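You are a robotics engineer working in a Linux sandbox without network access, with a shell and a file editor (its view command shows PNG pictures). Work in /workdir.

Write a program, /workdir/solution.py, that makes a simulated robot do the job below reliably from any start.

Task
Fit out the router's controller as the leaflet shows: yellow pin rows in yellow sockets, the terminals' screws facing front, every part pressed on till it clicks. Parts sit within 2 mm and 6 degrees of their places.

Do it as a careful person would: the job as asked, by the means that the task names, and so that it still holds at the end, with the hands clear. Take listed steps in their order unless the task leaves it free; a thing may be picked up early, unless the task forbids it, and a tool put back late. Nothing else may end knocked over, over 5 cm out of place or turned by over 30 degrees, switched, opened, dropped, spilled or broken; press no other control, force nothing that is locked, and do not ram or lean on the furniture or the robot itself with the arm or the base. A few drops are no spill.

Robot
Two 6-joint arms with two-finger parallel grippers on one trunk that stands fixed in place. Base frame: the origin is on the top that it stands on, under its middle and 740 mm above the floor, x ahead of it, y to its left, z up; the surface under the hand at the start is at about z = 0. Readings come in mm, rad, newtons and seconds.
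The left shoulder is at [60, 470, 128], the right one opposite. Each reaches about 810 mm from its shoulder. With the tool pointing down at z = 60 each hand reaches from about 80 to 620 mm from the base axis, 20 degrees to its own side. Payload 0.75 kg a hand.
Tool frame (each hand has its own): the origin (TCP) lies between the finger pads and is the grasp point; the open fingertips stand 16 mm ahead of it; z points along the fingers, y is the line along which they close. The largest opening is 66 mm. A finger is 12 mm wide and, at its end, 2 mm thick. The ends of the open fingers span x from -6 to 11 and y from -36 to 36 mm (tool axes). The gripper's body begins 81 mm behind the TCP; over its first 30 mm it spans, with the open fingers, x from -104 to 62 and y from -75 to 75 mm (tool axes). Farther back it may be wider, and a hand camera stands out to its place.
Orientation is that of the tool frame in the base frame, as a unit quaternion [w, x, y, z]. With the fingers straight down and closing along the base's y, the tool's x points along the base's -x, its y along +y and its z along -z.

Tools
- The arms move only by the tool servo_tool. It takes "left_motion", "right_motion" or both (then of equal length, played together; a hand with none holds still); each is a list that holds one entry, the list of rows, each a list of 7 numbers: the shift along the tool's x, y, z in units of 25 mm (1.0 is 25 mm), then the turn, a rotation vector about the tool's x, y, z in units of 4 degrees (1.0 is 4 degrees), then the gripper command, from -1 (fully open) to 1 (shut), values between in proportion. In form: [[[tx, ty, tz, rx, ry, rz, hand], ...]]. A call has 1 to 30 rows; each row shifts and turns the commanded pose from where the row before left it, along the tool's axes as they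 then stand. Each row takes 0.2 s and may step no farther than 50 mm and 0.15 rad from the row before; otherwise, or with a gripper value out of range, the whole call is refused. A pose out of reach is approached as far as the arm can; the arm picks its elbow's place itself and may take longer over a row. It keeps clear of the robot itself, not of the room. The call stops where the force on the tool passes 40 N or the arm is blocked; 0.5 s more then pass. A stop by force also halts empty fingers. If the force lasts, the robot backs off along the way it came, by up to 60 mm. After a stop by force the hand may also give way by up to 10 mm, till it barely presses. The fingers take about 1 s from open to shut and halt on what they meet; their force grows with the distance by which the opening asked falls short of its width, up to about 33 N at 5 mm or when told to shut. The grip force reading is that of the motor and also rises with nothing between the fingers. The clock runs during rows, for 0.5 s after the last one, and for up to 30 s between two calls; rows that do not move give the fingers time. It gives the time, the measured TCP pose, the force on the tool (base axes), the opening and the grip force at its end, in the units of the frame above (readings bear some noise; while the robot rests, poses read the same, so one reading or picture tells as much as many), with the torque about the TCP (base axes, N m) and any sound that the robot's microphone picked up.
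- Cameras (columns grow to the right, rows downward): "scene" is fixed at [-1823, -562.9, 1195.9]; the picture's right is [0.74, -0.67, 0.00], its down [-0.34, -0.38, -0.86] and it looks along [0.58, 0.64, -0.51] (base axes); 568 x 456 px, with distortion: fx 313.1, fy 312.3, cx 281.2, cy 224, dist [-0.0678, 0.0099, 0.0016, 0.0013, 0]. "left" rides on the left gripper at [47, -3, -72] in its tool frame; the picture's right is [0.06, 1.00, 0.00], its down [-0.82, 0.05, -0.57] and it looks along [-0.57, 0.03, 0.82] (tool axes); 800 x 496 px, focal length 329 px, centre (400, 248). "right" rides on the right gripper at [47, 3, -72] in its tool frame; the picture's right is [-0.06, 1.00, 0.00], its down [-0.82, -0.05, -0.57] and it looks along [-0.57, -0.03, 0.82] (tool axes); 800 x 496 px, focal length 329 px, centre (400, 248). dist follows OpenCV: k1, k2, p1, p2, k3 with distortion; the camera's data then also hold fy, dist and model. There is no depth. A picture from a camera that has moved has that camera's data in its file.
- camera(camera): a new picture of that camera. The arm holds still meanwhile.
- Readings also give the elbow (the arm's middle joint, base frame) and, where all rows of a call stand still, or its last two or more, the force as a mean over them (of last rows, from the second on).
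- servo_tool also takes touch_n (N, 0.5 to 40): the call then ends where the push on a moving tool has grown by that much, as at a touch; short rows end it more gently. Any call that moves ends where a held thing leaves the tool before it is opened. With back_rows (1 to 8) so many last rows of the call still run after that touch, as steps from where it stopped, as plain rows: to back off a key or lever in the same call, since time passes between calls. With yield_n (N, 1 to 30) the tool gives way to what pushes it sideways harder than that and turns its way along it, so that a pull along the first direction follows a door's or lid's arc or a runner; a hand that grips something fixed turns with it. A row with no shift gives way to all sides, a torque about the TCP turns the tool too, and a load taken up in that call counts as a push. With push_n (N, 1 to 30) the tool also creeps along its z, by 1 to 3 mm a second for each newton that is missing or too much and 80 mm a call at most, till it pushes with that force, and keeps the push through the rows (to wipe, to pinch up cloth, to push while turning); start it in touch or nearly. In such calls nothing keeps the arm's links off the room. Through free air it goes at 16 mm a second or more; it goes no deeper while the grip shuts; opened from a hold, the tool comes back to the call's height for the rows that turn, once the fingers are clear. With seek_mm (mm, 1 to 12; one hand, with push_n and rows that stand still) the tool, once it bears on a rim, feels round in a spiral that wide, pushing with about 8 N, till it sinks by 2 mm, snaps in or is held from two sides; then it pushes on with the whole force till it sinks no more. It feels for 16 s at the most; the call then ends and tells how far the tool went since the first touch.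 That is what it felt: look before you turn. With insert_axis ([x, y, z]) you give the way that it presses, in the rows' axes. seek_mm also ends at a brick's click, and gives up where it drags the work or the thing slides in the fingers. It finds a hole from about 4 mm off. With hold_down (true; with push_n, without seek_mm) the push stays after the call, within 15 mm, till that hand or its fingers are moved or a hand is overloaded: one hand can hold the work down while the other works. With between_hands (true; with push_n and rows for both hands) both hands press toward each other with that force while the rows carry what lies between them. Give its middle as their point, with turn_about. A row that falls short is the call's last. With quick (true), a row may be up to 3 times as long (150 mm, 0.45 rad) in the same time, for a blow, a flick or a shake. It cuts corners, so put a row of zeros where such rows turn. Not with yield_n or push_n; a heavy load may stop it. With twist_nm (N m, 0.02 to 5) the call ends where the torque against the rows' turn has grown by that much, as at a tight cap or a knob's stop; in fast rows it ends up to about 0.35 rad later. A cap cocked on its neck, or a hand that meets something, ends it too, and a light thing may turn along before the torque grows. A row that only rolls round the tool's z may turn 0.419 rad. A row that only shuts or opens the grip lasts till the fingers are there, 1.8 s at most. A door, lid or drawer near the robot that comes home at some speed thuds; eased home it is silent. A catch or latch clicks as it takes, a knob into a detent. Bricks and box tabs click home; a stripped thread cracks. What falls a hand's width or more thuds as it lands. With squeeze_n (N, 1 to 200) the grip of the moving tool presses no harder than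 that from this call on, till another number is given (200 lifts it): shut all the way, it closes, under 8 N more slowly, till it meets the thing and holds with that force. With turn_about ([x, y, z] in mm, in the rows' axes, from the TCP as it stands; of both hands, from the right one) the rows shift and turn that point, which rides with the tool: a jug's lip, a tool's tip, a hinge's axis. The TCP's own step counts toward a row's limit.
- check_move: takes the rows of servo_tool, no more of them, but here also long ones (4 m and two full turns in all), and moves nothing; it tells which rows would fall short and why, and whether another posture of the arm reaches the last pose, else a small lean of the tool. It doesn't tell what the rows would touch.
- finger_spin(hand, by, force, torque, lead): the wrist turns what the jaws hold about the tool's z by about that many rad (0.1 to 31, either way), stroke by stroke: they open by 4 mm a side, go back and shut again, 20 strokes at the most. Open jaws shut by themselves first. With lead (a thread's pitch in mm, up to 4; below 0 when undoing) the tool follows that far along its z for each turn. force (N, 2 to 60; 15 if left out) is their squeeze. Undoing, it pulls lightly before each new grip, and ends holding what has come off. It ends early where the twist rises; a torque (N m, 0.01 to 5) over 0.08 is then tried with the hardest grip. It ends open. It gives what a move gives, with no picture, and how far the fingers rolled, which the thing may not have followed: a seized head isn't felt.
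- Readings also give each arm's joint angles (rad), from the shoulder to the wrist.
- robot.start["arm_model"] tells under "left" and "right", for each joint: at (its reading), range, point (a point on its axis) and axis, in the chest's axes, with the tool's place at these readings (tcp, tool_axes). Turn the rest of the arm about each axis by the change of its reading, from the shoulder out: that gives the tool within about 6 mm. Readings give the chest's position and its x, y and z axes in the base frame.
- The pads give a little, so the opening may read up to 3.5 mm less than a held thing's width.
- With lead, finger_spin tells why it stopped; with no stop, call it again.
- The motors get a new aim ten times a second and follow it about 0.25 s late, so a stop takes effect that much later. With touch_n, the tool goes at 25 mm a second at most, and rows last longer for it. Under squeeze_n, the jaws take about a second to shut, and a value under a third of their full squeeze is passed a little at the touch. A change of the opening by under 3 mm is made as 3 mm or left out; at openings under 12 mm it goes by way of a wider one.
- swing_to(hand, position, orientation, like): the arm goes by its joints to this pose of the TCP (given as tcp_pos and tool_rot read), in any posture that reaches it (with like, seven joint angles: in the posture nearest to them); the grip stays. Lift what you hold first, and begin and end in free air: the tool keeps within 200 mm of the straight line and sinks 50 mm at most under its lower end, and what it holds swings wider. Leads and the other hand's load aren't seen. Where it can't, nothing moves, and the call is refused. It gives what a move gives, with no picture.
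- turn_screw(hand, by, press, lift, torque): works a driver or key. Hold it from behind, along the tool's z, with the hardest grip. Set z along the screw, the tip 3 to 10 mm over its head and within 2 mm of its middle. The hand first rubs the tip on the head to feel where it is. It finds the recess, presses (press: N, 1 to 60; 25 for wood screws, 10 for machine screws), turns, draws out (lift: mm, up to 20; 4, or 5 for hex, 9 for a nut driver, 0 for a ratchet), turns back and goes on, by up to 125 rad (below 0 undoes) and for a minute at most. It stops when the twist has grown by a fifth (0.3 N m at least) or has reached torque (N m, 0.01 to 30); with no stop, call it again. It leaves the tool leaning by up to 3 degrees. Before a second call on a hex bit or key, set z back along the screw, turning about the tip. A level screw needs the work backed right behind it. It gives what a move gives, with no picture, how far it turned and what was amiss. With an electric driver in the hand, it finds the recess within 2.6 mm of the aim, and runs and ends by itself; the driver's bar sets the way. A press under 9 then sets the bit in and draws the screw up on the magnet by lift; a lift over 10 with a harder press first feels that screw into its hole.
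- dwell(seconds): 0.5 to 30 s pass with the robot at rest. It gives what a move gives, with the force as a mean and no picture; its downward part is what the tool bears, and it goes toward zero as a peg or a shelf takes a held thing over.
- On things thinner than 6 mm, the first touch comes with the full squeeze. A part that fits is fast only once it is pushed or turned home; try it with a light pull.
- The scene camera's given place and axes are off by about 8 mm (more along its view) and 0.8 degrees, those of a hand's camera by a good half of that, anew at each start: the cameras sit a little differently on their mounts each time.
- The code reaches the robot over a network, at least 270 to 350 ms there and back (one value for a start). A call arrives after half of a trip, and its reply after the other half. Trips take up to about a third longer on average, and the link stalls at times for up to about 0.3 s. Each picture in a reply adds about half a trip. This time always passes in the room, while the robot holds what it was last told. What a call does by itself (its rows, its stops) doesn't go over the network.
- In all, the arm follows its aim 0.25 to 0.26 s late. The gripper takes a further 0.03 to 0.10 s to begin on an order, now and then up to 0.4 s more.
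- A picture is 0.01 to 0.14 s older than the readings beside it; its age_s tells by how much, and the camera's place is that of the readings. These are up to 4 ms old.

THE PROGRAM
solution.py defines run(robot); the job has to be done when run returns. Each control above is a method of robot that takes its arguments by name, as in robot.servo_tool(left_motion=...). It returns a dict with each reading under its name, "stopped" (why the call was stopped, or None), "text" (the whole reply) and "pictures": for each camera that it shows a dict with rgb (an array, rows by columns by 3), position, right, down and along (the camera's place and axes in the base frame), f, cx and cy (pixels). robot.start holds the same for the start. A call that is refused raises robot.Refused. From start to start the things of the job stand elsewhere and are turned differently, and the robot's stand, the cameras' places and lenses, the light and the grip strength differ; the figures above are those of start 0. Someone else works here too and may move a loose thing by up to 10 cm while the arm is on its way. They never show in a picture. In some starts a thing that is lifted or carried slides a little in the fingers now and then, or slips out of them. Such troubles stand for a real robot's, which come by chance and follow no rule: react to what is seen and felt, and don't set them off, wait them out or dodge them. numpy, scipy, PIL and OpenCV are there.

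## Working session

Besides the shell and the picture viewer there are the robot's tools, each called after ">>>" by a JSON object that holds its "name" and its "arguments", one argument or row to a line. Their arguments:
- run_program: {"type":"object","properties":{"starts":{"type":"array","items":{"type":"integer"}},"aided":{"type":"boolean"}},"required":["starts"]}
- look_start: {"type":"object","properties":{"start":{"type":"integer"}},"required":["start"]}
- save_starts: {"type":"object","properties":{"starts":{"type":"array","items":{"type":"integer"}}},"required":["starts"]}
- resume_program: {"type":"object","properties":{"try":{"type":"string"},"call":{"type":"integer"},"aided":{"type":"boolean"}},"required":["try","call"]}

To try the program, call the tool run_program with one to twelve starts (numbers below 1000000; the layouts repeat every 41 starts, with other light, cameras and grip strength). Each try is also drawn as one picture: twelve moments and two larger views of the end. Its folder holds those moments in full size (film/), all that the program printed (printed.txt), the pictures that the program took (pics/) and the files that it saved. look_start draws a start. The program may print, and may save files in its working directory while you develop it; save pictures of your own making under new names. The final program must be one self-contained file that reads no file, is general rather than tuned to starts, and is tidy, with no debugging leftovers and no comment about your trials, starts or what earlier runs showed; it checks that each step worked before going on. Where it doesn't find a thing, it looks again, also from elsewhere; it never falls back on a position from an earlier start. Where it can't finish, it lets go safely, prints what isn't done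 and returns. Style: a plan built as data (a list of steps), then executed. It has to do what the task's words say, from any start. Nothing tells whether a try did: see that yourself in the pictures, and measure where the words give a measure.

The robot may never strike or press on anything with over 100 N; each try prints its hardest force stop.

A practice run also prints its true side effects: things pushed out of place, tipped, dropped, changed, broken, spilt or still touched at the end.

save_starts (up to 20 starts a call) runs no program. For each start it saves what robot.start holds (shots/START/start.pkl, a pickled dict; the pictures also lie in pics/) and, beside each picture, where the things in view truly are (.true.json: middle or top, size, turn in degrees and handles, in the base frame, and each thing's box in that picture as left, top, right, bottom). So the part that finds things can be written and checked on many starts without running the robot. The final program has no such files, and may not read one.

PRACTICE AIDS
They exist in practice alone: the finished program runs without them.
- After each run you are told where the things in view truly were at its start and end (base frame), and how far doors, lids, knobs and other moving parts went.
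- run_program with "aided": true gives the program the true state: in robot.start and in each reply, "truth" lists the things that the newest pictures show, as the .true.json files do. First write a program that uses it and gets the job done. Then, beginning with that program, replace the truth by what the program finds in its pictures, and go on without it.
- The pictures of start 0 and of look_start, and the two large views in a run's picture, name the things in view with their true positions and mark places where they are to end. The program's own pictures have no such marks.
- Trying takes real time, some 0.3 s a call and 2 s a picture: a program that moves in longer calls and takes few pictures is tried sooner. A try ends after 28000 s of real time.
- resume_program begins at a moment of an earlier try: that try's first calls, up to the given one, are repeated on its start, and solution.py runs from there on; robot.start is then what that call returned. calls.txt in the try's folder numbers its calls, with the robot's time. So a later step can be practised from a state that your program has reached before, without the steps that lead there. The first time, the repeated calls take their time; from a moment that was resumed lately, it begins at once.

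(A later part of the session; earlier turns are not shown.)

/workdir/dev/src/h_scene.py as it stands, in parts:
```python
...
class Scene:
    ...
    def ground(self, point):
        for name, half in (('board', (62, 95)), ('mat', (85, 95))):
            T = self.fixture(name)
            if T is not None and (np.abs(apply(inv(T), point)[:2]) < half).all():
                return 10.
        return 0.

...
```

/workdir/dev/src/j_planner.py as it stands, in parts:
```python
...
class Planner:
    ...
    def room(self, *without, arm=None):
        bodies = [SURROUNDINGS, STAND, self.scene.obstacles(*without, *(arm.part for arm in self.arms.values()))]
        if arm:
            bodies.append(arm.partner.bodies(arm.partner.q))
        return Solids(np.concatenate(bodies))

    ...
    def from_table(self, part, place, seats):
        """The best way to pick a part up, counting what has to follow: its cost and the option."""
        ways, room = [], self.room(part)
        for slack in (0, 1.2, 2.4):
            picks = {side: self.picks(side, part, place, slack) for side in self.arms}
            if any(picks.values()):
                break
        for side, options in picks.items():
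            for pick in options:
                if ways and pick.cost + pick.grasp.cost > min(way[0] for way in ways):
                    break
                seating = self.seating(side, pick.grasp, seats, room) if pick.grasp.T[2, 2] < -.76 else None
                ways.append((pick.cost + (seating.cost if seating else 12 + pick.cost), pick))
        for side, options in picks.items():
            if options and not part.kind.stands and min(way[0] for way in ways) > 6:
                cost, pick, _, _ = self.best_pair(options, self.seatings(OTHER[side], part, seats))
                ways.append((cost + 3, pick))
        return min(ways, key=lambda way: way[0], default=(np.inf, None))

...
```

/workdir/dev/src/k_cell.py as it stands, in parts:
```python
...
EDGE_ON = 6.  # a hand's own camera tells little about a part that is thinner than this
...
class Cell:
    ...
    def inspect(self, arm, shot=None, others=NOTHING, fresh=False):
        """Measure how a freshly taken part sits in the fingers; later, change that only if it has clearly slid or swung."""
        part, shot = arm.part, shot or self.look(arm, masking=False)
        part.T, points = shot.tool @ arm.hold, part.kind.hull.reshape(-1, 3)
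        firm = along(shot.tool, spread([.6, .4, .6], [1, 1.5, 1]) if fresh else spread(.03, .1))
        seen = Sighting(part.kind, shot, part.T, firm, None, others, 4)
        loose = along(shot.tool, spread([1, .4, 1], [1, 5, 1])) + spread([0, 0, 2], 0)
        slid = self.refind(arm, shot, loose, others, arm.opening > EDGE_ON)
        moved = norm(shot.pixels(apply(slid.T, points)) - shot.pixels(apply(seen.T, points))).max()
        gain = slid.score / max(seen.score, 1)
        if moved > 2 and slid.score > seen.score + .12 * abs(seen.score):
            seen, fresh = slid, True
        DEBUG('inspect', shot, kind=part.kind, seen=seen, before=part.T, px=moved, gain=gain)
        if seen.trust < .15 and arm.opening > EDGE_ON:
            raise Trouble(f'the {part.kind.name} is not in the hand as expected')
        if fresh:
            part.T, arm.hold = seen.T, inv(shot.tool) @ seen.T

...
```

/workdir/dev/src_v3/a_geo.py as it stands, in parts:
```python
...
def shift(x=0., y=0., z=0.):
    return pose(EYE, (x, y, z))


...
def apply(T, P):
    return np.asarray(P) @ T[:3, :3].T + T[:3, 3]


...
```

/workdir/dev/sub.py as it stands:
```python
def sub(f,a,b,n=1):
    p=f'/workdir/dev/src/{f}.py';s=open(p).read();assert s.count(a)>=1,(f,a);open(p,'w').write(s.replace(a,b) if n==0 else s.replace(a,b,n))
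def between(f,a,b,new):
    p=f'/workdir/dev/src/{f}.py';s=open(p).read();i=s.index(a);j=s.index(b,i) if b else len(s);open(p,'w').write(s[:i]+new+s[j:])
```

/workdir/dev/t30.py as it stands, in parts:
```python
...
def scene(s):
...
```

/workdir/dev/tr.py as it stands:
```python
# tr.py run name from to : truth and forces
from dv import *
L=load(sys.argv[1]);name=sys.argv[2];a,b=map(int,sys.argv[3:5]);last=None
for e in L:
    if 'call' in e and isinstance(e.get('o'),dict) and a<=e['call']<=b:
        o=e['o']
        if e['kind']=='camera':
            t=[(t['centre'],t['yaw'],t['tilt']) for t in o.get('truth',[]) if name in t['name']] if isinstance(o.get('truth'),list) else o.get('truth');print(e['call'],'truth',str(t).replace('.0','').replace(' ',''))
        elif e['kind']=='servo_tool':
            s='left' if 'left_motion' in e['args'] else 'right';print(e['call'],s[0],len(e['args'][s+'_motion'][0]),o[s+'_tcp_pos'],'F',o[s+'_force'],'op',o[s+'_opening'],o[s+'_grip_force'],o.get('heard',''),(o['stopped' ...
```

```bash
cd /workdir/dev; export OMP_NUM_THREADS=1; cat > show.sh <<'E'
#!/bin/bash
awk -v a=$2 -v b=$3 '($1+0>=a && $1+0<=b){p=1} ($1+0>b){p=0} p' /workdir/runs/$1/printed.txt | cut -c1-${4:-150} | sed 's/trust //; s/share //; s/px .* moved//'
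E
chmod +x show.sh; ./show.sh 026_start15 222 312 | grep -v -E "pressed| board "; ./show.sh 026_start19 240 256 | grep -v -E "pressed| board "; python3 tr.py 026_start15 relay 244 264 | cut -c1-120 | grep truth | tr '\n' ' '; python3 ov.py 026_start15 c260 248 250 252 256 258
```

```text
222 examine relay 0.92 1.00 moved [0.0, -1.3, 2.2, 179.4, -4.3, -0.1]
222 PICK relay side left cost 1.15 at [120.0, -31.0, 10.0] tilt 89.97 width 19.7 opening 33.7 lean 30.04
225 close_in relay 0.66 1.00 moved [1.1, -1.8, -0.1, 0.2, -0.3, -0.2]
227 close_in relay 0.57 1.00 moved [0.1, 0.2, -0.4, -0.1, 0.1, 0.4]
229 gripped opening 18.7 width 19.7 miss [0.57, -0.23, -0.75]
231 inspect relay 0.69 0.91  [-1.7, -0.0, 0.2, -0.1, 0.1, -0.2]
231 PASS relay side right cost 1.29 width 15.6 opening 29.6
233 inspect relay 0.27 0.91  [-0.0, -0.0, -0.0, -0.0, 0.0, 0.0]
235 close_in relay 0.76 1.00 moved [2.1, 0.2, -4.7, 0.6, 0.0, -0.4]
237 close_in relay 0.85 1.00 moved [0.6, -0.1, -1.5, 0.2, 0.0, -0.3]
239 close_in relay 0.86 1.00 moved [0.1, -0.1, -0.6, 0.2, -0.5, 0.2]
244 gripped opening 14.9 width 15.6 miss [-0.96, -1.53, -2.81]
248 inspect relay 0.43 0.90  [-0.2, 0.1, 0.7, -0.1, 0.1, 0.3]
248 SEAT relay side right cost 0.91 y 66.0 opening 29.9 tool [0.0, -7.6, 32.4, -119.1, -119.8, -15.3]
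251 inspect relay 0.15 0.90  [-0.0, 0.0, -0.0, -0.0, 0.0, 0.0]
251 gauge miss [1.75, -0.03, 26.92] worst 1.76 tilt 0.14
253 inspect relay 0.12 0.90  [-0.0, 0.0, -0.0, 0.0, 0.0, 0.0]
Backing off: the relay is not in the hand as expected.
256 inspect relay 0.34 0.90  [-0.0, 0.0, -0.0, -0.0, 0.0, 0.0]
256 SEAT relay side right cost 0.91 y 66.0 opening 29.9 tool [0.0, -7.6, 32.4, -119.1, -119.8, -15.3]
258 inspect relay 0.25 0.90  [-0.0, 0.0, -0.0, 0.0, 0.0, 0.0]
258 gauge miss [1.26, 0.45, 26.77] worst 1.39 tilt 0.11
260 inspect relay 0.04 0.90  [-0.0, 0.0, -0.0, 0.0, 0.0, 0.0]
Backing off: the relay is not in the hand as expected.
263 inspect relay 0.19 0.90  [-0.0, -0.0, -0.0, -0.0, 0.0, 0.0]
263 PUT relay side right place [180.0, 0.0, 0.0, -0.0, -0.0, -149.0]
269 examine relay 0.94 1.00 moved [-1.0, 1.0, 1.2, -0.4, -0.7, -0.1]
269 PICK relay side left cost 0.2 at [179.0, 1.0, 13.0] tilt 0.0 width 19.7 opening 33.7 lean 0.0
272 close_in relay 0.93 1.00 moved [1.4, -1.5, -0.8, 0.0, 0.0, 0.1]
274 close_in relay 0.90 1.00 moved [0.3, 0.4, -0.0, 0.0, -0.0, -0.3]
276 gripped opening 19.0 width 19.7 miss [-0.62, 0.62, 0.57]
278 inspect relay 0.50 0.87  [-0.5, -0.1, 0.6, 0.7, 0.8, -0.4]
278 SEAT relay side left cost 0.0 y 66.0 opening 34.0 tool [2.4, -0.1, 28.1, 0.5, 179.2, 1.1]
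280 inspect relay 0.64 0.87  [0.0, -0.0, 0.0, -0.0, 0.0, 0.0]
280 gauge miss [0.28, 0.6, 27.72] worst 0.71 tilt 0.1
282 inspect relay 0.56 0.87  [0.0, 0.0, 0.0, 0.0, 0.0, -0.0]
282 gauge miss [-0.63, -0.64, 13.02] worst 0.93 tilt 0.07
285 inspect relay 0.64 0.87  [0.0, -0.0, 0.0, -0.0, 0.0, -0.0]
285 gauge miss [0.0, -0.11, 4.86] worst 0.11 tilt 0.05
294 SEATED clicked True
295 check relay 0.85 1.00 moved [-0.5, -0.1, 0.3, 0.6, -1.4, 0.2]
295 STANDS relay stands [0.27, -1.36, -0.61]
Done: fit the relay.
298 examine fuse 0.89 1.00 moved [1.8, -0.6, -2.9, 4.5, 4.5, 1.6]
Backing off: there is no way to take hold of the fuse.
300 examine fuse 0.95 1.00 moved [-0.7, 0.0, 1.5, 165.8, -67.9, -3.4]
300 PICK fuse side left cost 4.69 at [477.0, 345.0, -1.0] tilt 88.32 width 19.1 opening 33.1 lean 1.71
302 close_in fuse 0.93 1.00 moved [-0.4, -0.8, -0.0, -0.1, 0.4, -0.0]
304 close_in fuse 0.94 1.00 moved [-0.4, -0.2, 0.1, -0.3, 0.1, -0.1]
306 gripped opening 18.0 width 19.1 miss [0.06, 0.09, -0.1]
308 inspect fuse 0.87 0.90  [-0.1, 0.1, 0.1, -0.2, -0.3, -0.1]
308 PASS fuse side right cost 0.48 width 5.1 opening 19.1
312 inspect fuse 0.84 0.90  [-0.0, 0.0, -0.0, -0.0, -0.0, -0.0]
241 SEATED clicked True
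242 check relay 0.87 1.00 moved [0.0, 0.1, -0.1, 1.7, 0.4, -0.1]
242 STANDS relay stands [-0.06, -0.4, 1.72]
Done: fit the relay.
244 examine fuse 0.89 1.00 moved [4.3, -4.6, -6.4, -71.0, -159.4, 5.1]
Backing off: there is no way to take hold of the fuse.
246 examine fuse 0.87 1.00 moved [-0.2, 0.5, 1.1, -0.1, 0.2, -0.1]
246 PICK fuse side left cost 3.55 at [297.0, 275.0, 0.0] tilt 90.24 width 19.1 opening 33.1 lean 2.22
248 close_in fuse 0.89 1.00 moved [-1.3, 2.4, -2.7, -0.9, -3.1, -1.0]
250 close_in fuse 0.94 1.00 moved [0.1, -0.4, 0.1, -0.5, -0.6, -0.1]
252 gripped opening 18.3 width 19.1 miss [-0.16, -0.8, -0.74]
254 inspect fuse 0.78 0.92  [-0.2, 0.2, -0.1, 0.1, -1.2, -0.1]
254 PASS fuse side right cost 0.48 width 5.1 opening 19.1
248 truth [([217,91,162],-52,33)] 251 truth [([314,65,50],90,1)] 253 truth [([313,65,37],90,1)] 256 truth [([313,66,62],91,1)] 258 truth [([313,66,50],90,1)] 260 truth [([313,66,38],90,1)] 263 truth [([313,66,62],90,1)] 
```

```bash
cd /workdir/dev; export OMP_NUM_THREADS=1; python3 ov.py 026_start15 c260 233 248 251 253 260 285; sed -n '/^class Sighting/,/^def /p' src/e_find.py; cat src/c_vision.py | sed -n 1,163p
```

```text
# ---------------------------------------------------------------- pictures (turned upright, fingers at the top)

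FOCAL, CENTRE, WIDTH, HEIGHT = 329.2, np.array([399.5, 247.5]), 800, 496


def project(points):
    return points[..., :2] / np.maximum(points[..., 2:], 1e-3) * FOCAL + CENTRE


def sight_lines(pixels):
    return np.concatenate([(pixels - CENTRE) / FOCAL, np.ones(pixels.shape[:-1] + (1,))], -1)


def in_frame(pixels, border=6):
    return (np.abs(pixels - CENTRE) < CENTRE - border).all(-1)


def sample(image, pixels, how=cv2.INTER_LINEAR):
    grid = pixels.astype(np.float32)
    return cv2.remap(image, grid[..., 0], grid[..., 1], how, borderMode=cv2.BORDER_REPLICATE)


def camera_pose(picture):
    axes = np.array([-np.asarray(picture['right']), -np.asarray(picture['down']), picture['along']]).T
    return pose(square_up(axes), picture['position'])


def table_grey(images):
    """The table's colour as this camera shows it."""
    pixels = np.concatenate([image[300::4, ::4].reshape(-1, 3) for image in images]).astype(np.float32)
    plain = pixels[(pixels.min(1) > 70) & (pixels.max(1) < 185) & (np.ptp(pixels, axis=1) < .2 * pixels.max(1))]
    return np.median(plain, 0)


def spread(mm, deg):
    """Covariance of a pose from its standard deviations along and about the axes."""
    return np.diag(np.r_[np.ones(3) * mm, np.radians(np.ones(3) * deg)] ** 2)


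def nudge(T, x, about):
    """T shifted by x[:3] and turned by x[3:] about a point, all in the outer frame."""
    R = rot(x[3:])
    return pose(R, about + x[:3] - R @ about) @ T


def offset(T, origin, point):
    """The nudge that takes the pose origin to T, about a point of the thing."""
    return np.r_[apply(T, point) - apply(origin, point), rotvec(T[:3, :3] @ origin[:3, :3].T)]


def visible_edges(shape, T, camera, blockers, clear=1.8):
    """The shape's edge points that a camera can see, with the materials on their two sides."""
    V = inv(camera) @ T
    back = inv(V)
    eye = back[:3, 3]
    P, tangent, owner = shape.outline(eye)
    C = apply(V, P)
    at = project(C)
    run = project(apply(V, P + .1 * tangent)) - at
    ok = (C[:, 2] > 20) & in_frame(at) & (norm(run) * C[:, 2] / FOCAL > .025)
    ok[ok] = shape.cast(eye, sight_lines(at[ok]) @ back[:3, :3].T)[0] > C[ok, 2] - .4
    ok[ok] = ~blockers.hide(camera[:3, 3], apply(T, P[ok]))
    P, at, owner, normal = P[ok], at[ok], owner[ok], unit(run[ok])[:, ::-1] * [-1, 1]
    probes = at + np.array([-clear, -.3, .3, clear])[:, None, None] * normal
    depth, piece, face = (a.reshape(4, -1) for a in shape.cast(eye, sight_lines(probes.reshape(-1, 2)) @ back[:3, :3].T))
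    depth, material = np.minimum(depth, 1e5), shape.material[piece]
    same = (material[1:] == material[:-1]) & ((piece[1:3] < 0).any(0) | (
        (face[1:] == face[:-1]) & (np.abs(np.diff(depth, axis=0)) < [[8], [1.5], [8]])))
    ok = same[0] & ~same[1] & same[2] & (piece[1:3] == owner).any(0) & (material[1:3] != MATERIAL['pins']).all(0)
    return P[ok], at[ok], normal[ok], material[1:3, ok], owner[ok]


def find_edges(image, at, normal, sides, reach):
    """Look along each normal for the step between the two materials: where it is, and how sure that is."""
    offsets = np.arange(-reach - 2, reach + 2.01, .5)
    line = at[:, None] + offsets[:, None] * normal[:, None]
    along = (normal[:, ::-1] * [1, -1])[:, None]
    profile = sum(sample(image, line + k * along, cv2.INTER_CUBIC) for k in (-1, 0, 1)) / 3
    slope = norm(profile[:, 2:] - profile[:, :-2])
    a, b, c = slope[:, 1:-3], slope[:, 2:-2], slope[:, 3:-1]
    index = colour_index(profile)
    belief = 1
    for own, other, colours in ((sides[0], sides[1], index[:, :-6]), (sides[1], sides[0], index[:, 6:])):
        belief = belief * np.where(own[:, None] >= 0, .1 + .9 * SUITS[own[:, None], colours],
                                   1 - .6 * SUITS[other[:, None], colours])
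    score = ((b > a) & (b >= c)) * np.sqrt(np.minimum(b, 30)) * belief * np.exp(-(offsets[3:-3] / reach) ** 2)
    best = np.arange(len(at)), score.argmax(1)
    a, b, c = a[best], b[best], c[best]
    found = offsets[3:-3][best[1]] + np.clip(.25 * (a - c) / np.minimum(a - 2 * b + c, -1e-6), -.5, .5)
    return at + found[:, None] * normal, np.clip((b - 3) / 9, 0, 1) * belief[best] ** .4 * (score[best] > 0)


def edge_gradient(points, normal, camera):
    """How far each edge point moves along its normal in the picture as it moves in space."""
    C = apply(inv(camera), points)
    return np.c_[normal, -(normal * C[:, :2]).sum(1) / C[:, 2]] * (FOCAL / C[:, 2:]) @ camera[:3, :3].T


def fit(shape, T, covariance, image, camera, blockers, plain, reaches, start=None):
    """Lay the shape's edges on the picture's, given a prior pose: new pose, covariance and share of edges met.

    Its outline counts by the weights in plain, which are low where something of the same colour lies behind it.
    """
    prior, stiffness, quality = T, np.linalg.inv(covariance), 0.
    T = T if start is None else start
    H, view = stiffness, inv(camera)
    for reach in reaches:
        P, at, normal, sides, _ = visible_edges(shape, T, camera, blockers)
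        if len(P) < 12:
            return prior, covariance, 0.
        target, sure = find_edges(image, at, normal, sides, reach)
        worth = np.where((sides < 0).any(0), plain[at[:, 1].astype(int), at[:, 0].astype(int)], 1)
        for _ in range(3):
            W, middle = apply(T, P), apply(T, shape.middle)
            miss = ((target - project(apply(view, W))) * normal).sum(1)
            g = edge_gradient(W, normal, camera)
            J = np.c_[g, np.cross(W - middle, g)]
            weight = worth * sure / (1 + (miss / (.25 * reach)) ** 2) * 3 / reach
            H = stiffness + J.T @ (J * weight[:, None])
            T = nudge(T, np.linalg.solve(H, J.T @ (weight * miss) - stiffness @ offset(T, prior, shape.middle)), middle)
        quality = float(worth @ (np.minimum(2 * sure, 1) * (np.abs(miss) < .8)) / (worth.sum() + 5))
    return T, np.linalg.inv(H), quality


def fit_fingers(image, mount, opening):
    """Where the camera sits on the hand, from the outline of the fingers: pose, covariance and share of edges met."""
    grey = image.mean(2)
    dark = cv2.morphologyEx((grey < 72).astype(np.uint8), cv2.MORPH_OPEN, np.ones((3, 3), np.uint8))
    _, labels, stats, _ = cv2.connectedComponentsWithStats(dark)
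    rows, columns = np.nonzero((stats[labels, cv2.CC_STAT_AREA] > 8000) & (dark > 0))
    corners = finger_corners(opening, back=-15.)
    tips, lines = corners[:, 7], []
    for tip in tips:
        side = np.sign(project(apply(inv(mount), tip))[0] - CENTRE[0])
        own = (columns - CENTRE[0]) * side > 0
        if not own.any():
            return mount, spread(6, .5), 0.
        i = np.argmax(np.where(own, rows - .35 * side * columns, -1e9))
        lines.append(unit(mount[:3, :3] @ sight_lines(np.array([columns[i], rows[i]], float))))
    across = [EYE - np.outer(d, d) for d in lines]
    prior, stiffness = mount, np.linalg.inv(spread(8, .5))
    mount = pose(mount, np.linalg.solve(sum(across), sum(A @ tip for A, tip in zip(across, tips))))
    share = np.linspace(.12, .88, 16)[:, None]
    edges = [(c[i], c[j], c.mean(0)) for c in corners for i, j in ((4, 0), (4, 6), (7, 3))]
    P = np.concatenate([a + share * (b - a) for a, b, _ in edges])
    ahead, inside = (np.repeat(x, len(share), 0) for x in ([b - a for a, b, _ in edges], [m for _, _, m in edges]))
    sides = np.tile([[MATERIAL['black']], [-1]], len(P))
    for reach in (10, 7, 4, 3, 2, 2):
        at, view = project(apply(inv(mount), P)), inv(mount)
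        normal = unit(project(apply(view, P + .01 * ahead)) - at)[:, ::-1] * [-1, 1]
        normal *= np.sign((normal * (at - project(apply(view, inside)))).sum(1))[:, None]
        target, sure = find_edges(image, at, normal, sides, reach)
        for _ in range(3):
            miss = ((target - project(apply(inv(mount), P))) * normal).sum(1)
            g = -edge_gradient(P, normal, mount)
            J = np.c_[g, np.cross(P - mount[:3, 3], g)]
            weight = sure / (1 + (miss / (.25 * reach)) ** 2)
            H = stiffness + J.T @ (J * weight[:, None])
            x = np.linalg.solve(H, J.T @ (weight * miss) - stiffness @ offset(mount, prior, np.zeros(3)))
            mount = nudge(mount, x, mount[:3, 3])
    return mount, np.linalg.inv(H), float(np.mean((sure > .3) & (np.abs(miss) < 1)))
```

View /tmp/v/o.png

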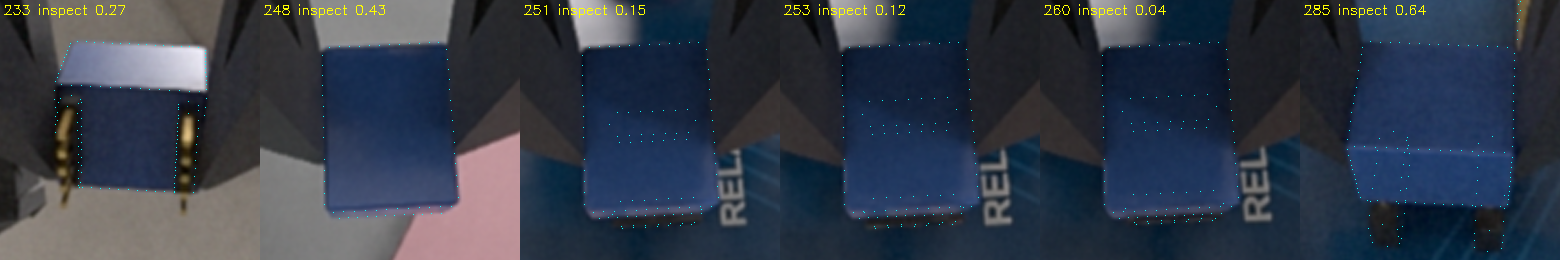

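```bash
cd /workdir/dev; cat src/e_find.py | sed -n 1,69p; sed -n '/^class Sighting/,/^def [a-z]/p' src/f_search.py; sed -n 1,213p src/h_scene.py
```

```text
# ---------------------------------------------------------------- finding things in a picture

class Shot:
    """A picture from one hand's camera, with that arm's joint readings."""

    def __init__(self, side, q, opening, rgb):
        self.side, self.q, self.opening, self.rgb = side, q, opening, rgb
        self.image = self.index = self.tool = self.camera = self.bodies = self.hidden = None
        self.plain = np.ones((HEIGHT, WIDTH), np.float32)

    def develop(self, grey):
        self.image = cv2.GaussianBlur(self.rgb.astype(np.float32) * (128 / grey).astype(np.float32), (0, 0), .6)
        self.index = colour_index(self.image)

    def place(self, tool, mount, others=NOTHING):
        """Set where the picture was taken from, and which bodies besides the fingers stand in the view."""
        self.tool, self.camera = tool, tool @ mount
        self.bodies = np.concatenate([apply(tool, finger_outline(self.opening)), others])
        self.hidden = self.covered(self.bodies, 1).astype(np.uint8)

    def fit(self, shape, T, covariance, reaches, others=NOTHING, start=None):
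        return fit(shape, T, covariance, self.image, self.camera, Solids(np.concatenate([self.bodies, others])),
                   self.plain, reaches, start)

    def pixels(self, points):
        return project(apply(inv(self.camera), points))

    def ground(self, pixels, height):
        """Where the sight lines through these pixels meet a level plane."""
        rays = sight_lines(np.asarray(pixels, float)) @ self.camera[:3, :3].T
        return self.camera[:3, 3] + rays * (height - self.camera[2, 3]) / np.minimum(rays[..., 2:], -.05)

    def covered(self, corners, grow=0):
        """Mask of the pixels that these bodies cover."""
        mask = np.zeros((HEIGHT, WIDTH), np.uint8)
        for body in apply(inv(self.camera), np.reshape(corners, (-1, 8, 3))):
            front, behind = body[body[:, 2] > 3], body[body[:, 2] <= 3]
            if len(front):
                cuts = [a + (b - a) * (a[2] - 3) / (a[2] - b[2]) for a in front for b in behind]
                outline = np.clip(project(np.array([*front, *cuts])), -2e4, 2e4).round().astype(np.int32)
                cv2.fillConvexPoly(mask, cv2.convexHull(outline), 1)
        return cv2.dilate(mask, np.ones((2 * grow + 1, 2 * grow + 1), np.uint8)) > 0


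def find_plate(shots, suits, size, height, turns, near=-100., far=700.):
    """The best place for a level rectangle of one colour: its pose on the table, and how well it matches."""
    pitch, corner = 4., np.array([-100., -600.])
    grid = np.stack(np.meshgrid(np.arange(200), np.arange(300), indexing='ij'), -1) * pitch + corner
    total, count = 0, 0
    for shot in shots:
        points = apply(inv(shot.camera), np.dstack([grid, np.full(grid.shape[:2], height)]))
        at = project(points)
        seen = in_frame(at) & (points[..., 2] > 20) & (sample(shot.hidden, at, cv2.INTER_NEAREST) == 0)
        total, count = total + (2 * sample(cv2.blur(suits[shot.index], (3, 3)), at) - 1) * seen, count + seen
    plan = (total / np.maximum(count, 1)).astype(np.float32)
    reach = int(norm(np.array(size)) / 2 / pitch) + 6
    cells = np.stack(np.meshgrid(*[np.arange(-reach, reach + 1)] * 2, indexing='ij'), -1) * pitch
    best = (-1., None)
    for turn in turns:
        outside = (np.abs(cells @ rz(turn)[:2, :2]) - np.array(size) / 2).max(2)
        inner, ring = outside < 0, (outside > 0) & (outside < 20)
        score = cv2.filter2D(plan, -1, (inner * 1. - ring) / (inner.sum() + ring.sum()), borderType=cv2.BORDER_CONSTANT)
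        score[(grid[..., 0] < near) | (grid[..., 0] > far)] = -.5
        cell = np.unravel_index(score.argmax(), score.shape)
        if score[cell] > best[0]:
            best = (float(score[cell]), pose(rz(turn), (*grid[cell], 0)))
    return best[::-1]
class Sighting:
    """A part's pose fitted to one picture, and how well the picture bears it out."""

    def __init__(self, kind, shot, T, covariance, start=None, others=NOTHING, reach=14):
        shape = kind.shape
        self.distance = norm(apply(T, shape.middle) - shot.camera[:3, 3])
        first = int(np.clip(shape.radius * FOCAL / self.distance / 11, 4, reach))
        self.T, self.covariance, edges = shot.fit(shape, T, covariance, (*range(first, 2, -2), 3, 2, 2, 2), others, start)
        merit, area, self.share = agreement(shape, self.T, shot)
        self.score = merit * (1 + .8 * edges)
        self.trust = edges * np.clip(merit / (area + 20) / kind.vivid, 0, 1) * min(.4 + .75 * self.share, 1)


# ---------------------------------------------------------------- what lies on the table

PLATES = {'board': (BOARD, 'board', (124, 190), 10, range(-12, 13, 4)),
          'mat': (MAT, 'mat', (170, 190), 10, range(-12, 13, 4)),
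          'cover': (KINDS['cover'].shape, 'cream', (88, 196), 3, range(0, 180, 5))}
BOARD_HULL = np.concatenate([BOARD.corners[:-20], [block(*slab(12.2, 24.4, 10, 18.6, y)) + [-50, 0, 0] for y in (68, 24, -20, -66)]])
LEAFLET_HULL = np.array([[[x, y, z] for z, xs in ((0, (0, 193)), (266, (134, 140))) for x in xs for y in (-211, 211)]], float)


class Part:
    """One of the kit's parts. socket is the seating that it was last let go at; seat is set once it is home."""

    def __init__(self, kind, sighting=None):
        self.kind, self.facing = kind, 0.
        self.socket = self.seat = None
        self.failures, self.passes, self.tamps, self.tried = 0, 0, 0, []
        self.T = self.found_at = self.distance = self.trust = None
        if sighting:
            self.update(sighting)

    def update(self, sighting):
        self.T, self.distance, self.trust = sighting.T, sighting.distance, sighting.trust

    def face(self, shot):
        """Weigh up on which side a terminal's screws show, and turn its pose round if they are on the other."""
        shape, turned = self.kind.shape, self.T @ pose(rz(180))
        pixels, colours, area = patch(shape, self.T, shot)
        bare = SUITS[MATERIAL[self.kind.colours[0]], colours]
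        for sign, T in ((1, self.T), (-1, turned)):
            screws = (painted(shape, T, shot, pixels) == MATERIAL['screw']) & (colours >= 0)
            self.facing += sign * area * (.7 - bare[screws]).sum() / 20
        if self.facing < 0:
            self.T, self.facing = turned, -self.facing

    def doubt(self, side, grasp):
        """What speaks against a grasp because much the same one has been tried on this part before."""
        return 1.5 * sum(side == other and gap(T, grasp.T)[1] < 20 for other, T in self.tried)

    @property
    def centre(self):
        return apply(self.T, self.kind.shape.middle)

    @property
    def hull(self):
        return apply(self.T, self.kind.hull)


class Scene:
    """The fixtures and the parts, as the pictures have shown them."""

    def __init__(self):
        self.calibration = Calibration()
        self.mounts, self.greys, self.parts, self.mistaken = {}, {}, [], []
        self.leaflet = None

    def fixture(self, name):
        return self.calibration.mark(name) if name in self.calibration.marks else None

    def goal(self, seating):
        return self.fixture('board') @ seating.seat.T @ seating.twin

    def obstacles(self, *without):
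        bodies = [apply(T, hull) for T, hull in ((self.fixture('board'), BOARD_HULL), (self.fixture('mat'), MAT.corners),
                                                 (self.leaflet, LEAFLET_HULL)) if T is not None]
        return np.concatenate([NOTHING] + bodies + [part.hull for part in self.parts if part not in without])

    def ground(self, point):
        for name, half in (('board', (62, 95)), ('mat', (85, 95))):
            T = self.fixture(name)
            if T is not None and (np.abs(apply(inv(T), point)[:2]) < half).all():
                return 10.
        return 0.

    def place(self, shot, others=NOTHING):
        shot.place(self.calibration.tool(shot.side, shot.q), self.mounts[shot.side], others)

    def sight(self, name, shot, T, covariance, reaches):
        """Fit a flat thing to a picture and, if it is borne out, let it improve the calibration."""
        shape = PLATES[name][0]
        others = np.concatenate([NOTHING] + [part.hull for part in self.parts if part.kind.shape is not shape])
        fits = [shot.fit(shape, T @ pose(rz(a)), covariance, reaches, others) for a in ((0, 180) if name == 'cover' else (0,))]
        T, covariance, edges = max(fits, key=lambda found: found[2])
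        if edges < .5 or np.trace(covariance[:3, :3]) > 2:
            return None
        self.calibration.note(name, shape, shot, T, covariance)
        return T

    def calibrate(self, shots):
        """Find board, mat and cover in the pictures and fit the arms' errors to them."""
        self.calibration.sightings.clear()
        for shot in shots:
            self.place(shot)
            for name, (_, colour, size, height, turns) in PLATES.items():
                T, score = find_plate([shot], SUITS[MATERIAL[colour]], size, height, turns)
                if score > (.55 if name == 'cover' else .3):
                    self.sight(name, shot, T, spread(15, 3), (12, 12, 9, 7, 5, 3, 2, 2))
        for _ in range(2):
            self.calibration.solve(6)
            self.calibration.sightings.clear()
            for shot in shots:
                self.place(shot)
                for name in list(self.calibration.marks):
                    self.sight(name, shot, self.fixture(name), spread(8, 2), (9, 6, 4, 3, 2, 2))
        self.calibration.solve(4)
        for shot in shots:
            self.place(shot)

    def find_leaflet(self, shots):
        """The leaflet's foot looks like the wall's, so the best line at each distance is tried and the outline decides."""
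        paper = np.maximum(SUITS[MATERIAL['cream']], 1 - GROUND)
        found = []
        for near in np.arange(self.fixture('board')[0, 3] + 70, 640, 45):
            T, score = find_plate(shots, paper, (36, 420), 0, range(-24, 25, 2), near, near + 45)
            T = T @ shift(-18) @ SHEET_LEAN
            for reach in (9, 6, 4):
                for shot in shots:
                    T = shot.fit(SHEET, T, spread([3, 3, .1], [.03, .03, .8]), (reach,))[0]
            edges = [shot.fit(SHEET, T, spread(4, 1), (8, 5, 3, 2))[2] for shot in shots]
            found.append((np.mean(np.sort(edges)[-3:]) + .3 * score, T @ inv(SHEET_LEAN)))
        self.leaflet = max(found, key=lambda pair: pair[0])[1]

    def rest(self, kind, T, shot):
        """Slide a pose along the line of sight till the part lies on what is under it, and level it if it nearly is."""
        middle = kind.shape.middle
        if kind.stands or norm(lean(T)) < .25:
            T = nudge(T, np.r_[0, 0, 0, lean(T)], apply(T, middle))
        ray = apply(T, middle) - shot.camera[:3, 3]
        lowest = apply(T, kind.hull)[..., 2].min()
        raised, low = (shift(*(ray * (height - lowest) / min(ray[2], -20))) @ T for height in (10, 0))
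        return raised if self.ground(apply(raised, middle)) else low

    def locate(self, kind, shot, centre, former=None, effort=1):
        """Search a picture for a part's pose near a point; with more effort, also around the runners-up."""
        shape, found = kind.shape, []

        def weigh(starts):
            for T in starts:
                seen = Sighting(kind, shot, self.rest(kind, T, shot), spread(3, 2 if kind.stands else 7), T)
                seen.score *= 1 - .15 * np.clip((np.degrees(norm(lean(seen.T))) - 12) / 8, 0, 1) - .04 * (seen.T[2, 2] < -.9)
                found.append(seen)
            return max(found, key=lambda seen: seen.score)

        starts = [] if former is None else [former]
        if kind.stands:
            best = weigh(starts + sweep(shape, shot, centre, STANDING, 16, 24 if kind.name == 'cover' else 12, 5))
            return weigh([best.T, best.T @ pose(rz(180))])
        best = weigh(starts + sweep(shape, shot, centre, FLAT, 14, 12, 6) + sweep(shape, shot, centre, LEANING, 14, 12, 1 + 2 * effort))
        tried = []
        for _ in range(effort):
            fresh = [seen for seen in found if all(gap(seen.T, T)[1] > 12 for T in tried)]
            if not fresh or (tried and best.trust > .7):
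                break
            tried.append(max(fresh, key=lambda seen: seen.score).T)
            best = weigh(sweep(shape, shot, apply(tried[-1], shape.middle), NEARBY @ tried[-1][:3, :3], 4, 17, 3))
        return best

    def spots(self, kind, shot, masked):
        """Where patches of a part's colours lie that nothing known accounts for."""
        mask = np.isin(LIKELIEST[shot.index], [MATERIAL[colour] for colour in kind.colours]) & ~masked
        count, labels = cv2.connectedComponents(cv2.dilate(mask.astype(np.uint8), np.ones((5, 5), np.uint8)))
        areas, us, vs = (np.bincount(labels[mask], weights, count) for weights in (None, columns, rows))
        found = []
        for i in np.flatnonzero(areas > 12):
            pixel = np.array([us[i], vs[i]]) / areas[i]
            point = shot.ground(pixel, self.ground(shot.ground(pixel, 20)) + (14 if kind.stands else 9))
            far = norm(point - shot.camera[:3, 3])
            size = areas[i] * (far / FOCAL) ** 2
            if kind.area < size < 5 * kind.shape.radius ** 2 and -40 < point[0] < 660 and abs(point[1]) < 500 and far < 520:
                found.append(point)
        return found

    def board_mask(self, shot, kind, board):
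        """The pixels where the board itself has a part's colours."""
        alike = {'black': list(COLOURS), 'green': ['teal'], 'red': ['orange']}.get(kind.colours[0], [])
        alike += ['gold', 'yellow', 'orange'] * bool({'yellow', 'orange'} & set(kind.colours)) + list(kind.colours)
        pieces = np.isin(BOARD.material[:-1], [MATERIAL[m] for m in alike])
        pieces &= (BOARD.half[:, 0] < 25) | (kind.colours[0] == 'black')
        return shot.covered(apply(board, BOARD.corners[pieces]), 4)

    def loose(self, kind=None):
        return [part for part in self.parts if not part.seat and kind in (None, part.kind)]

    def open_seats(self, kind):
        return [seat for seat in SEATS if seat.kind is kind and all(part.seat is not seat for part in self.parts)]

    def notice(self, shot, least=.15):
        """Add the parts that a picture shows for the first time, or better than before."""
        fixed = shot.covered(np.concatenate([apply(self.leaflet, LEAFLET_HULL), STAND]), 3) | (shot.hidden > 0)
        for kind in filter(self.open_seats, KINDS.values()):
            known = shot.covered([body for part in self.parts if part.trust > .65 or part.seat for body in part.hull], 4)
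            complete = sum(part.trust > .65 for part in self.loose(kind)) >= len(self.open_seats(kind))
            for point in self.spots(kind, shot, fixed | known | self.board_mask(shot, kind, self.fixture('board'))):
                part = Part(kind, self.locate(kind, shot, point))
                doubtful = complete or any(other.kind is kind and norm(other.centre - part.centre) < 15 for other in self.mistaken)
                rivals = [other for other in self.parts if norm(other.centre - part.centre) < 13 + 7 * (other.kind is kind)]
                if part.trust > max([.55 if doubtful else least] + [2 if other.seat else other.trust for other in rivals]):
                    self.parts = [other for other in self.parts if other not in rivals] + [part]
        for kind in KINDS.values():
            ranked, wanted = sorted(self.loose(kind), key=lambda part: -part.trust), len(self.open_seats(kind))
            spare = ranked[wanted + any(part.trust < .6 for part in ranked[:wanted]):]
            self.parts = [part for part in self.parts if part not in spare or (wanted and part.trust > .55)]

    def follow(self, part, shot, covariance, span, others=NOTHING, turns=(EYE,)):
        """A fresh sighting of a part that is near where it was thought to be, perhaps after one of some turns."""
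        shape, cells = part.kind.shape, 26 if part.kind.name == 'cover' else 17
        found = [Sighting(part.kind, shot, part.T, covariance, None, others)]
        for T in sweep(shape, shot, part.centre, [R @ part.T[:3, :3] for R in turns], span, cells, min(len(turns), 3)):
            prior = part.T if len(turns) == 1 else T
            found.append(Sighting(part.kind, shot, prior, covariance, T, apply(shift(*apply(T, shape.middle) - part.centre), others)))
        return max(found, key=lambda seen: seen.score)
```

```bash
cd /workdir/dev; export OMP_NUM_THREADS=1; cat > ed_tmp.py <<'E'
from sub import *
sub('f_search',"        self.trust = edges * np.clip(merit / (area + 20) / kind.vivid, 0, 1) * min(.4 + .75 * self.share, 1)",
"        self.match = np.clip(merit / (area + 20) / kind.vivid, 0, 1)\n        self.trust = edges * self.match * min(.4 + .75 * self.share, 1)")
sub('k_cell',"if seen.trust < .15 and arm.opening > EDGE_ON:","if seen.trust < .15 and (fresh or seen.match < .5) and arm.opening > EDGE_ON:")
sub('j_planner',"""        ways, room = [], self.room(part)
        for slack""","""        ways, room = [], self.room(part)
        sunk = self.scene.ground(apply(place, part.kind.shape.middle)) - apply(place, part.kind.hull)[..., 2].min()
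        place = shift(z=np.clip(sunk, 0, 6)) @ place
        for slack""")
E
python3 ed_tmp.py; grep -n "SURROUNDINGS =" -A3 src/*.py; ./show.sh 026_start14 168 215 | grep -v -E "pressed| board " | cut -c1-220; ./show.sh 026_start18 192 215 | grep -v -E "pressed| board "; ./show.sh 026_start17 369 380;  ./show.sh 026_start18 515 530
```

```text
src/b_shapes.py:225:SURROUNDINGS = np.array([block((-400, 900), (-1200, 1200), (-50, 0)), block((660, 900), (-1200, 1200), (0, 900)),
src/b_shapes.py-226-                         block((170, 660), (-900, -490), (0, 55)), block((170, 660), (520, 900), (0, 55))])
168 examine fuse 0.90 1.00 moved [-0.3, -0.2, -0.7, 0.0, 0.2, -0.1]
168 PICK fuse side left cost 1.58 at [293.0, -14.0, 13.0] tilt 86.29 width 19.1 opening 33.1 lean 4.05
171 close_in fuse 0.91 1.00 moved [0.3, -0.9, 0.4, 0.2, -0.6, 0.2]
173 close_in fuse 0.91 1.00 moved [0.2, 0.0, 0.1, 0.3, 0.6, 0.1]
177 gripped opening 18.0 width 19.1 miss [-0.68, -0.11, -0.12]
179 inspect fuse 0.89 0.91  [-1.1, 0.1, -0.4, 0.3, 3.5, -0.3]
179 PUT fuse side left place [175.0, 21.9, 2.6, -45.4, 81.4, 45.4]
187 examine module 0.09 1.00 moved [-43.0, -11.8, 12.7, 102.2, 89.5, 41.6]
Backing off: the module is not where it was.
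195 examine module 0.88 1.00 moved [-0.2, -0.4, -0.6, -3.2, 0.9, 0.3]
195 PICK module side right cost 1.21 at [162.0, 79.0, 8.0] tilt 0.0 width 13.1 opening 27.1 lean 0.0
198 close_in module 0.88 1.00 moved [-1.2, 1.4, -1.6, 0.0, 0.0, 0.7]
200 close_in module 0.82 1.00 moved [0.2, -0.1, -0.6, 0.0, 0.0, -0.0]
205 gripped opening 12.3 width 13.1 miss [-0.18, 0.29, 0.23]
207 inspect module 0.74 0.87  [-0.3, -0.0, 0.2, 0.4, -0.2, 0.2]
207 SEAT module side right cost 0.0 y 8.0 opening 27.3 tool [-0.1, -3.5, 27.4, 127.0, 127.4, 0.7]
210 inspect module 0.67 0.87  [-0.0, -0.0, -0.0, -0.0, 0.0, -0.0]
210 gauge miss [1.21, -2.83, 28.66] worst 3.17 tilt 0.18
212 inspect module 0.67 0.87  [-0.0, -0.0, -0.0, -0.0, 0.0, -0.0]
212 gauge miss [1.28, -1.49, 13.46] worst 2.03 tilt 0.12
215 inspect module 0.60 0.87  [-0.0, -0.0, -0.0, 0.0, 0.0, -0.0]
215 gauge miss [0.02, 1.0, 5.66] worst 1.0 tilt 0.22
192 examine relay 0.91 1.00 moved [6.7, -1.8, -0.5, 120.4, -38.6, -127.2]
192 PICK relay side left cost 0.54 at [433.0, 313.0, 10.0] tilt 90.95 width 19.7 opening 33.7 lean 14.05
194 close_in relay 0.00 1.00 moved [-0.4, -0.1, -0.1, -0.0, -0.1, 0.0]
Backing off: the relay is not as expected.
196 examine relay 0.00 1.00 moved [36.5, -1.8, 5.8, -69.8, -8.0, -146.7]
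Backing off: the relay is not where it was.
200 examine relay 0.69 1.00 moved [0.4, -0.6, 1.3, -170.7, 56.3, -2.4]
200 PICK relay side left cost 0.55 at [436.0, 254.0, 11.0] tilt 90.83 width 19.7 opening 33.7 lean 14.18
202 close_in relay 0.87 1.00 moved [-0.9, 0.0, -0.2, 0.3, 0.6, 0.2]
204 close_in relay 0.68 1.00 moved [-0.0, -0.1, 0.0, -0.1, 0.1, -0.1]
206 gripped opening 18.8 width 19.7 miss [0.67, 0.8, -0.7]
208 inspect relay 0.43 0.89  [-0.2, 0.1, 0.9, -0.1, 1.3, -0.5]
208 PASS relay side right cost 0.35 width 15.6 opening 29.6
210 inspect relay 0.32 0.89  [-0.0, 0.0, 0.0, 0.0, 0.0, 0.0]
212 close_in relay 0.91 1.00 moved [0.6, 0.4, -4.1, 1.2, 0.7, -0.1]
214 close_in relay 0.91 1.00 moved [0.2, -0.2, 0.1, 0.4, 0.7, -0.0]
369 examine motor terminal 0.92 1.00 moved [0.1, 0.1, -0.2, 3.1, -0.2, -179.6]
369 facing facing 1.38
369 PICK motor terminal side left cost 0.23 at [328.0, 109.0, 23.0] tilt 0.0 width 22.7 opening 36.7 lean 0.0
371 close_in motor terminal 0.00 1.00 moved [0.0, -0.2, 0.0, -0.0, -0.0, -0.0]
Backing off: the motor terminal is not as expected.
373 examine motor terminal 0.85 1.00 moved [0.2, -0.0, -0.1, 0.1, 0.0, -0.2]
373 facing facing 1.35
373 PICK motor terminal side left cost 0.23 at [283.0, 94.0, 23.0] tilt 0.0 width 22.7 opening 36.7 lean 0.0
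375 close_in motor terminal 0.86 1.00 moved [-0.3, -0.0, -0.3, 0.0, 0.0, -0.3]
377 close_in motor terminal 0.81 1.00 moved [0.1, 0.3, 0.1, -0.0, 0.0, 0.1]
515 board edges 0.78 covered True moved [0.0, -0.1, -0.2, -0.0, -0.0, 0.0]
515 inspect fan 0.90 0.95  [-0.0, -0.0, -0.0, -0.0, 0.0, -0.0]
515 gauge miss [0.46, -0.48, 8.76] worst 0.69 tilt 0.37
516 pressed force 9 clicks 0 z 82.92
517 pressed force 9 clicks 0 z 81.92
518 pressed force 9 clicks 0 z 81.43
519 pressed force 13 clicks 0 z 80.74
520 pressed force 16 clicks 1 z 76.73
524 SEATED clicked True
525 board edges 0.68 covered True moved [0.4, 0.4, 0.9, -0.4, -0.3, 0.2]
525 check fan 0.91 1.00 moved [0.1, -0.3, -0.0, 4.8, 0.3, -0.2]
525 STANDS fan stands [-0.04, -0.2, 4.78]
527 board edges 0.84 covered True moved [-0.0, 0.3, 0.9, 0.2, 0.1, 0.0]
527 check fan 0.68 1.00 moved [-0.4, -0.3, -0.2, -1.6, 2.3, -0.9]
527 STANDS fan stands [-0.19, -2.27, -1.59]
Done: fit the fan.
530 examine knob 0.79 1.00 moved [-1.0, -1.1, -0.2, 2.5, -1.8, -60.0]
530 PICK knob side right cost 0.3 at [506.0, -365.0, 11.0] tilt 0.0 width 20.0 opening 34.0 lean 0.0
```

```bash
cd /workdir/dev; cat dv.py; cat t71.py | head -30; grep -n "def agreement" -B22 -A14 src/f_search.py
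```

```text
import sys,pickle,glob,time
for f in sorted(glob.glob('/workdir/dev/src/[a-w]_*.py')): exec(compile(open(f).read(),f,'exec'))
from lv import load,rgb,tile
np.set_printoptions(precision=2,suppress=True,linewidth=200)
def qR(q): return Rotation.from_quat([q[1],q[2],q[3],q[0]]).as_matrix()
def tcp(o,side): return pose(qR(o[side+'_tool_rot']),o[side+'_tcp_pos'])
def d6(T): return np.r_[T[:3,3],np.degrees(rotvec(T))]
def pic(e): return e['pic'] if 'pic' in e else list(e['o']['pictures'].values())[0]
def bgr(im,g=1): return (255*np.clip(im[:,:,::-1]/255,0,1)**g).astype(np.uint8)
NOB=Solids([])
def draw(im,items,camera,sc=4,pad=10,blockers=NOB,g=.8,txt='',crop=True):
    E=[visible_edges(sh,T,camera,blockers,clear=.4)[1] for sh,T in items];uv=np.concatenate(E)
    if crop:
        sh,T=items[0];p=project(apply(inv(camera)@T,sh.points));c=(p.min(0)+p.max(0))/2;r=np.ptp(p,axis=0).max()/2+pad if crop is True else crop
        if sc is None: sc=130/r
        x0,y0=c-r;n=int(2*r*sc);o=cv2.warpAffine(bgr(im,g),np.array([[sc,0,-x0*sc],[0,sc,-y0*sc]]),(n,n),flags=cv2.INTER_CUBIC)
    else: x0=y0=0;o=cv2.warpAffine(bgr(im,g),np.array([[sc,0,0.],[0,sc,0]]),(int(800*sc),int(496*sc)),flags=cv2.INTER_LINEAR)
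    for u,v in (uv-[x0,y0])*sc: cv2.circle(o,(int(round(u)),int(round(v))),0 if sc<2.5 else 1,(255,255,0),-1)
    cv2.putText(o,txt,(3,14),0,.45,(0,255,255),1);return o
def out(name,ims,cols): cv2.imwrite(f'/tmp/v/{name}.png',tile(ims,cols))
def session(run):
    "shots of a log, with mounts from the fingers"
    L=load(run);S=[];mounts={}
    for side in ('left','right'):
        P=[(i,e) for i,e in enumerate(L) if e['kind']=='camera' and e['side']==side]
        I=[rgb(e)[::-1,::-1] for i,e in P[:5]];g=table_grey(I);M=inv(tcp(P[0][1]['last'],side))@camera_pose(pic(P[0][1]))
        M=NOMINAL[side]
        im=cv2.GaussianBlur((np.max(I,0)*128./g).astype(np.float32),(0,0),.6);m,C,q=fit_fingers(im,M,P[0][1]['last'][side+'_opening']);mounts[side]=(m,C)
        for i,e in P:
            s=Shot(side,inverse(side,camera_pose(pic(e))@inv(M)),e['last'][side+'_opening'],rgb(e)[::-1,::-1]);s.develop(g);s.place(forward(side,s.q),m);s.i=i;s.e=e;s.grey=g;S.append(s)
    return S,mounts
NOMINAL={'right':pose(square_up(np.array([[.0598,.8166,-.5741],[-.9982,.0489,-.0345],[0,.5751,.8181]])),(47.3,2.8,-71.9)),'left':pose(square_up(np.array([[-.0579,.8157,-.5756],[-.9983,-.0476,.0331],[0,.5765,.8171]])),(47.3,-3.0,-71.4))}
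def DEBUG(*a,**k): pass
def raw_shots(run,tags=None):
    L=load(run);S=[];sc=Scene()
    for side in ('left','right'):
        P=[(i,e) for i,e in enumerate(L) if e['kind']=='camera' and e['side']==side]
        I=[rgb(e)[::-1,::-1] for i,e in P[:5]];g=table_grey(I);M=NOMINAL[side]
        im=cv2.GaussianBlur((np.max(I,0)*128./g).astype(np.float32),(0,0),.6);m,C,q=fit_fingers(im,M,P[0][1]['last'][side+'_opening']);sc.mounts[side]=m
        for i,e in P:
            if tags and e['tag'] not in tags: continue
            s=Shot(side,inverse(side,camera_pose(pic(e))@inv(M)),e['last'][side+'_opening'],rgb(e)[::-1,::-1]);s.develop(g);s.i=i;s.e=e;S.append(s)
    truth={}
    for e in L:
        if e['kind']=='camera' and e['tag']=='survey':
            for t in e['o']['truth']:
                if abs(t['centre'][1])<490: truth[tuple(t['centre'])]=t
    return sc,S,list(truth.values())
# hand-over replay: tilt error vs truth, predicted hold vs the taker's inspected hold
from ov import *
mode=sys.argv[1];R=[]
if False:
    P=[(('screw',)+p[1:]) if False else p for p in driver_pieces()]
    sh=KINDS['driver'].shape;m=sh.material.copy();idx=np.flatnonzero(m[:-1]==MATERIAL['black'])[1:];m[idx]=MATERIAL['screw'];sh.material=m
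sc=Scene()
for dd in sorted(glob.glob('/workdir/runs/022*')):
    run=dd.split('/')[-1];L,d,S=entries(run);c=Calibration();c.terms=S['terms'];truth=[];giver=None;seq=None
    for e in L:
        if e['kind']=='camera': truth=e['o'].get('truth',[])
        if e['kind']!='debug': continue
        if e['tag']=='PASS': seq=[];giver=None
        elif seq is not None and e['tag']=='inspect' and giver is None: giver=e
        elif seq is not None and e['tag']=='close_in':
            k=KINDS[e['name']];s=shot_of(d,e,S)
            if not seq: part=Part(k);part.T=e['before'];rel=inv(part.T)@giver['tool'];span=15
            cov=spread(span/4,span/3) if 'o' in mode else along(part.T@rel,spread(span/4,[1,span/4,1]))
            seen=sc.follow(part,s,cov,span,apply(part.T@rel,finger_outline(giver['opening']+2)));o=offset(seen.T,part.T,k.shape.middle);part.T=seen.T;span=5
            tt=[t for t in truth if e['name'] in t['name'] and norm(np.array(t['centre'])-part.centre)<25]
            seq.append((seen.trust,o[:3]@e['tool'][:3,:3],np.degrees(np.arccos(seen.T[2,2]))-tt[0]['tilt'] if tt else np.nan))
            if len(seq)==1: R.append([run[-1],e['call'],e['name'],seq])
        elif seq is not None and e['tag'] in('gripped','inspect'): seq=None
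for n in KINDS:
    r=[x[3] for x in R if x[2]==n]
    if r: print(mode,n[:6],len(r),'min trust',np.sort([min(a[0] for a in s) for s in r])[:4],'tilt err',np.sort(np.abs([s[-1][2] for s in r if not np.isnan(s[-1][2])]))[::-1][:6].round(1),'rms move',np.sqrt(np.mean([sum(a[1] for a in s)**2 for s in r],0)).round(1))
print([(x[0],x[1],[round(a[0],2) for a in x[3]],x[3][0][1].round()) for x in R if min(a[0] for a in x[3])<.45 or abs(x[3][-1][2])>3])
28-        if len(found) < keep and all(np.trace(turns[i].T @ T[:3, :3]) < 2.9 for T in found):
29-            down, across = np.array(divmod(scores[i].argmax(), 2 * extra + 1)) - extra
30-            found.append(pose(turns[i], centre + (across * axes[0] + down * axes[1]) * pitch - turns[i] @ shape.middle))
31-    return found
32-
33-
34-def painted(shape, T, shot, pixels):
35-    """The material that the shape shows at these pixels, -1 beside it."""
36-    view = inv(T) @ shot.camera
37-    return shape.material[shape.cast(view[:3, 3], sight_lines(pixels) @ view[:3, :3].T)[1]]
38-
39-
40-def patch(shape, T, shot):
41-    """Pixels around the shape, the colour of each (-1 where it is out of sight) and the area that each stands for."""
42-    at = np.clip(shot.pixels(apply(T, shape.points)), -400, 1200)
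43-    low, high = at.min(0).astype(int), at.max(0).astype(int) + 2
44-    stride = 1 + int((high - low).max() / 110)
45-    pixels = np.mgrid[low[0]:high[0]:stride, low[1]:high[1]:stride].reshape(2, -1).T
46-    u, v = np.clip(pixels, 0, [WIDTH - 1, HEIGHT - 1]).T
47-    return pixels, np.where(in_frame(pixels, 0) & (shot.hidden[v, u] == 0), shot.index[v, u], -1), stride ** 2
48-
49-
50:def agreement(shape, T, shot):
51-    """How well the picture's colours bear the pose out, the area in view (pixels), and its share of the whole."""
52-    pixels, colours, area = patch(shape, T, shot)
53-    material = painted(shape, T, shot, pixels)
54-    on = (material >= 0) & (colours >= 0)
55-    weights = area * shot.plain[pixels[on, 1], pixels[on, 0]]
56-    return MERIT[material[on], colours[on]] @ weights, weights.sum(), on.sum() / max((material >= 0).sum(), 1)
57-
58-
59-def resting_turns(sides, yaw_step):
60-    """Orientations with a face (sides 1), an edge (2) or a corner (3) downward."""
61-    turns = []
62-    for down in np.array(list(np.ndindex(3, 3, 3))) - 1.:
63-        if np.abs(down).sum() in sides:
64-            across = unit(np.cross(down, [.3, .5, .81]))
```

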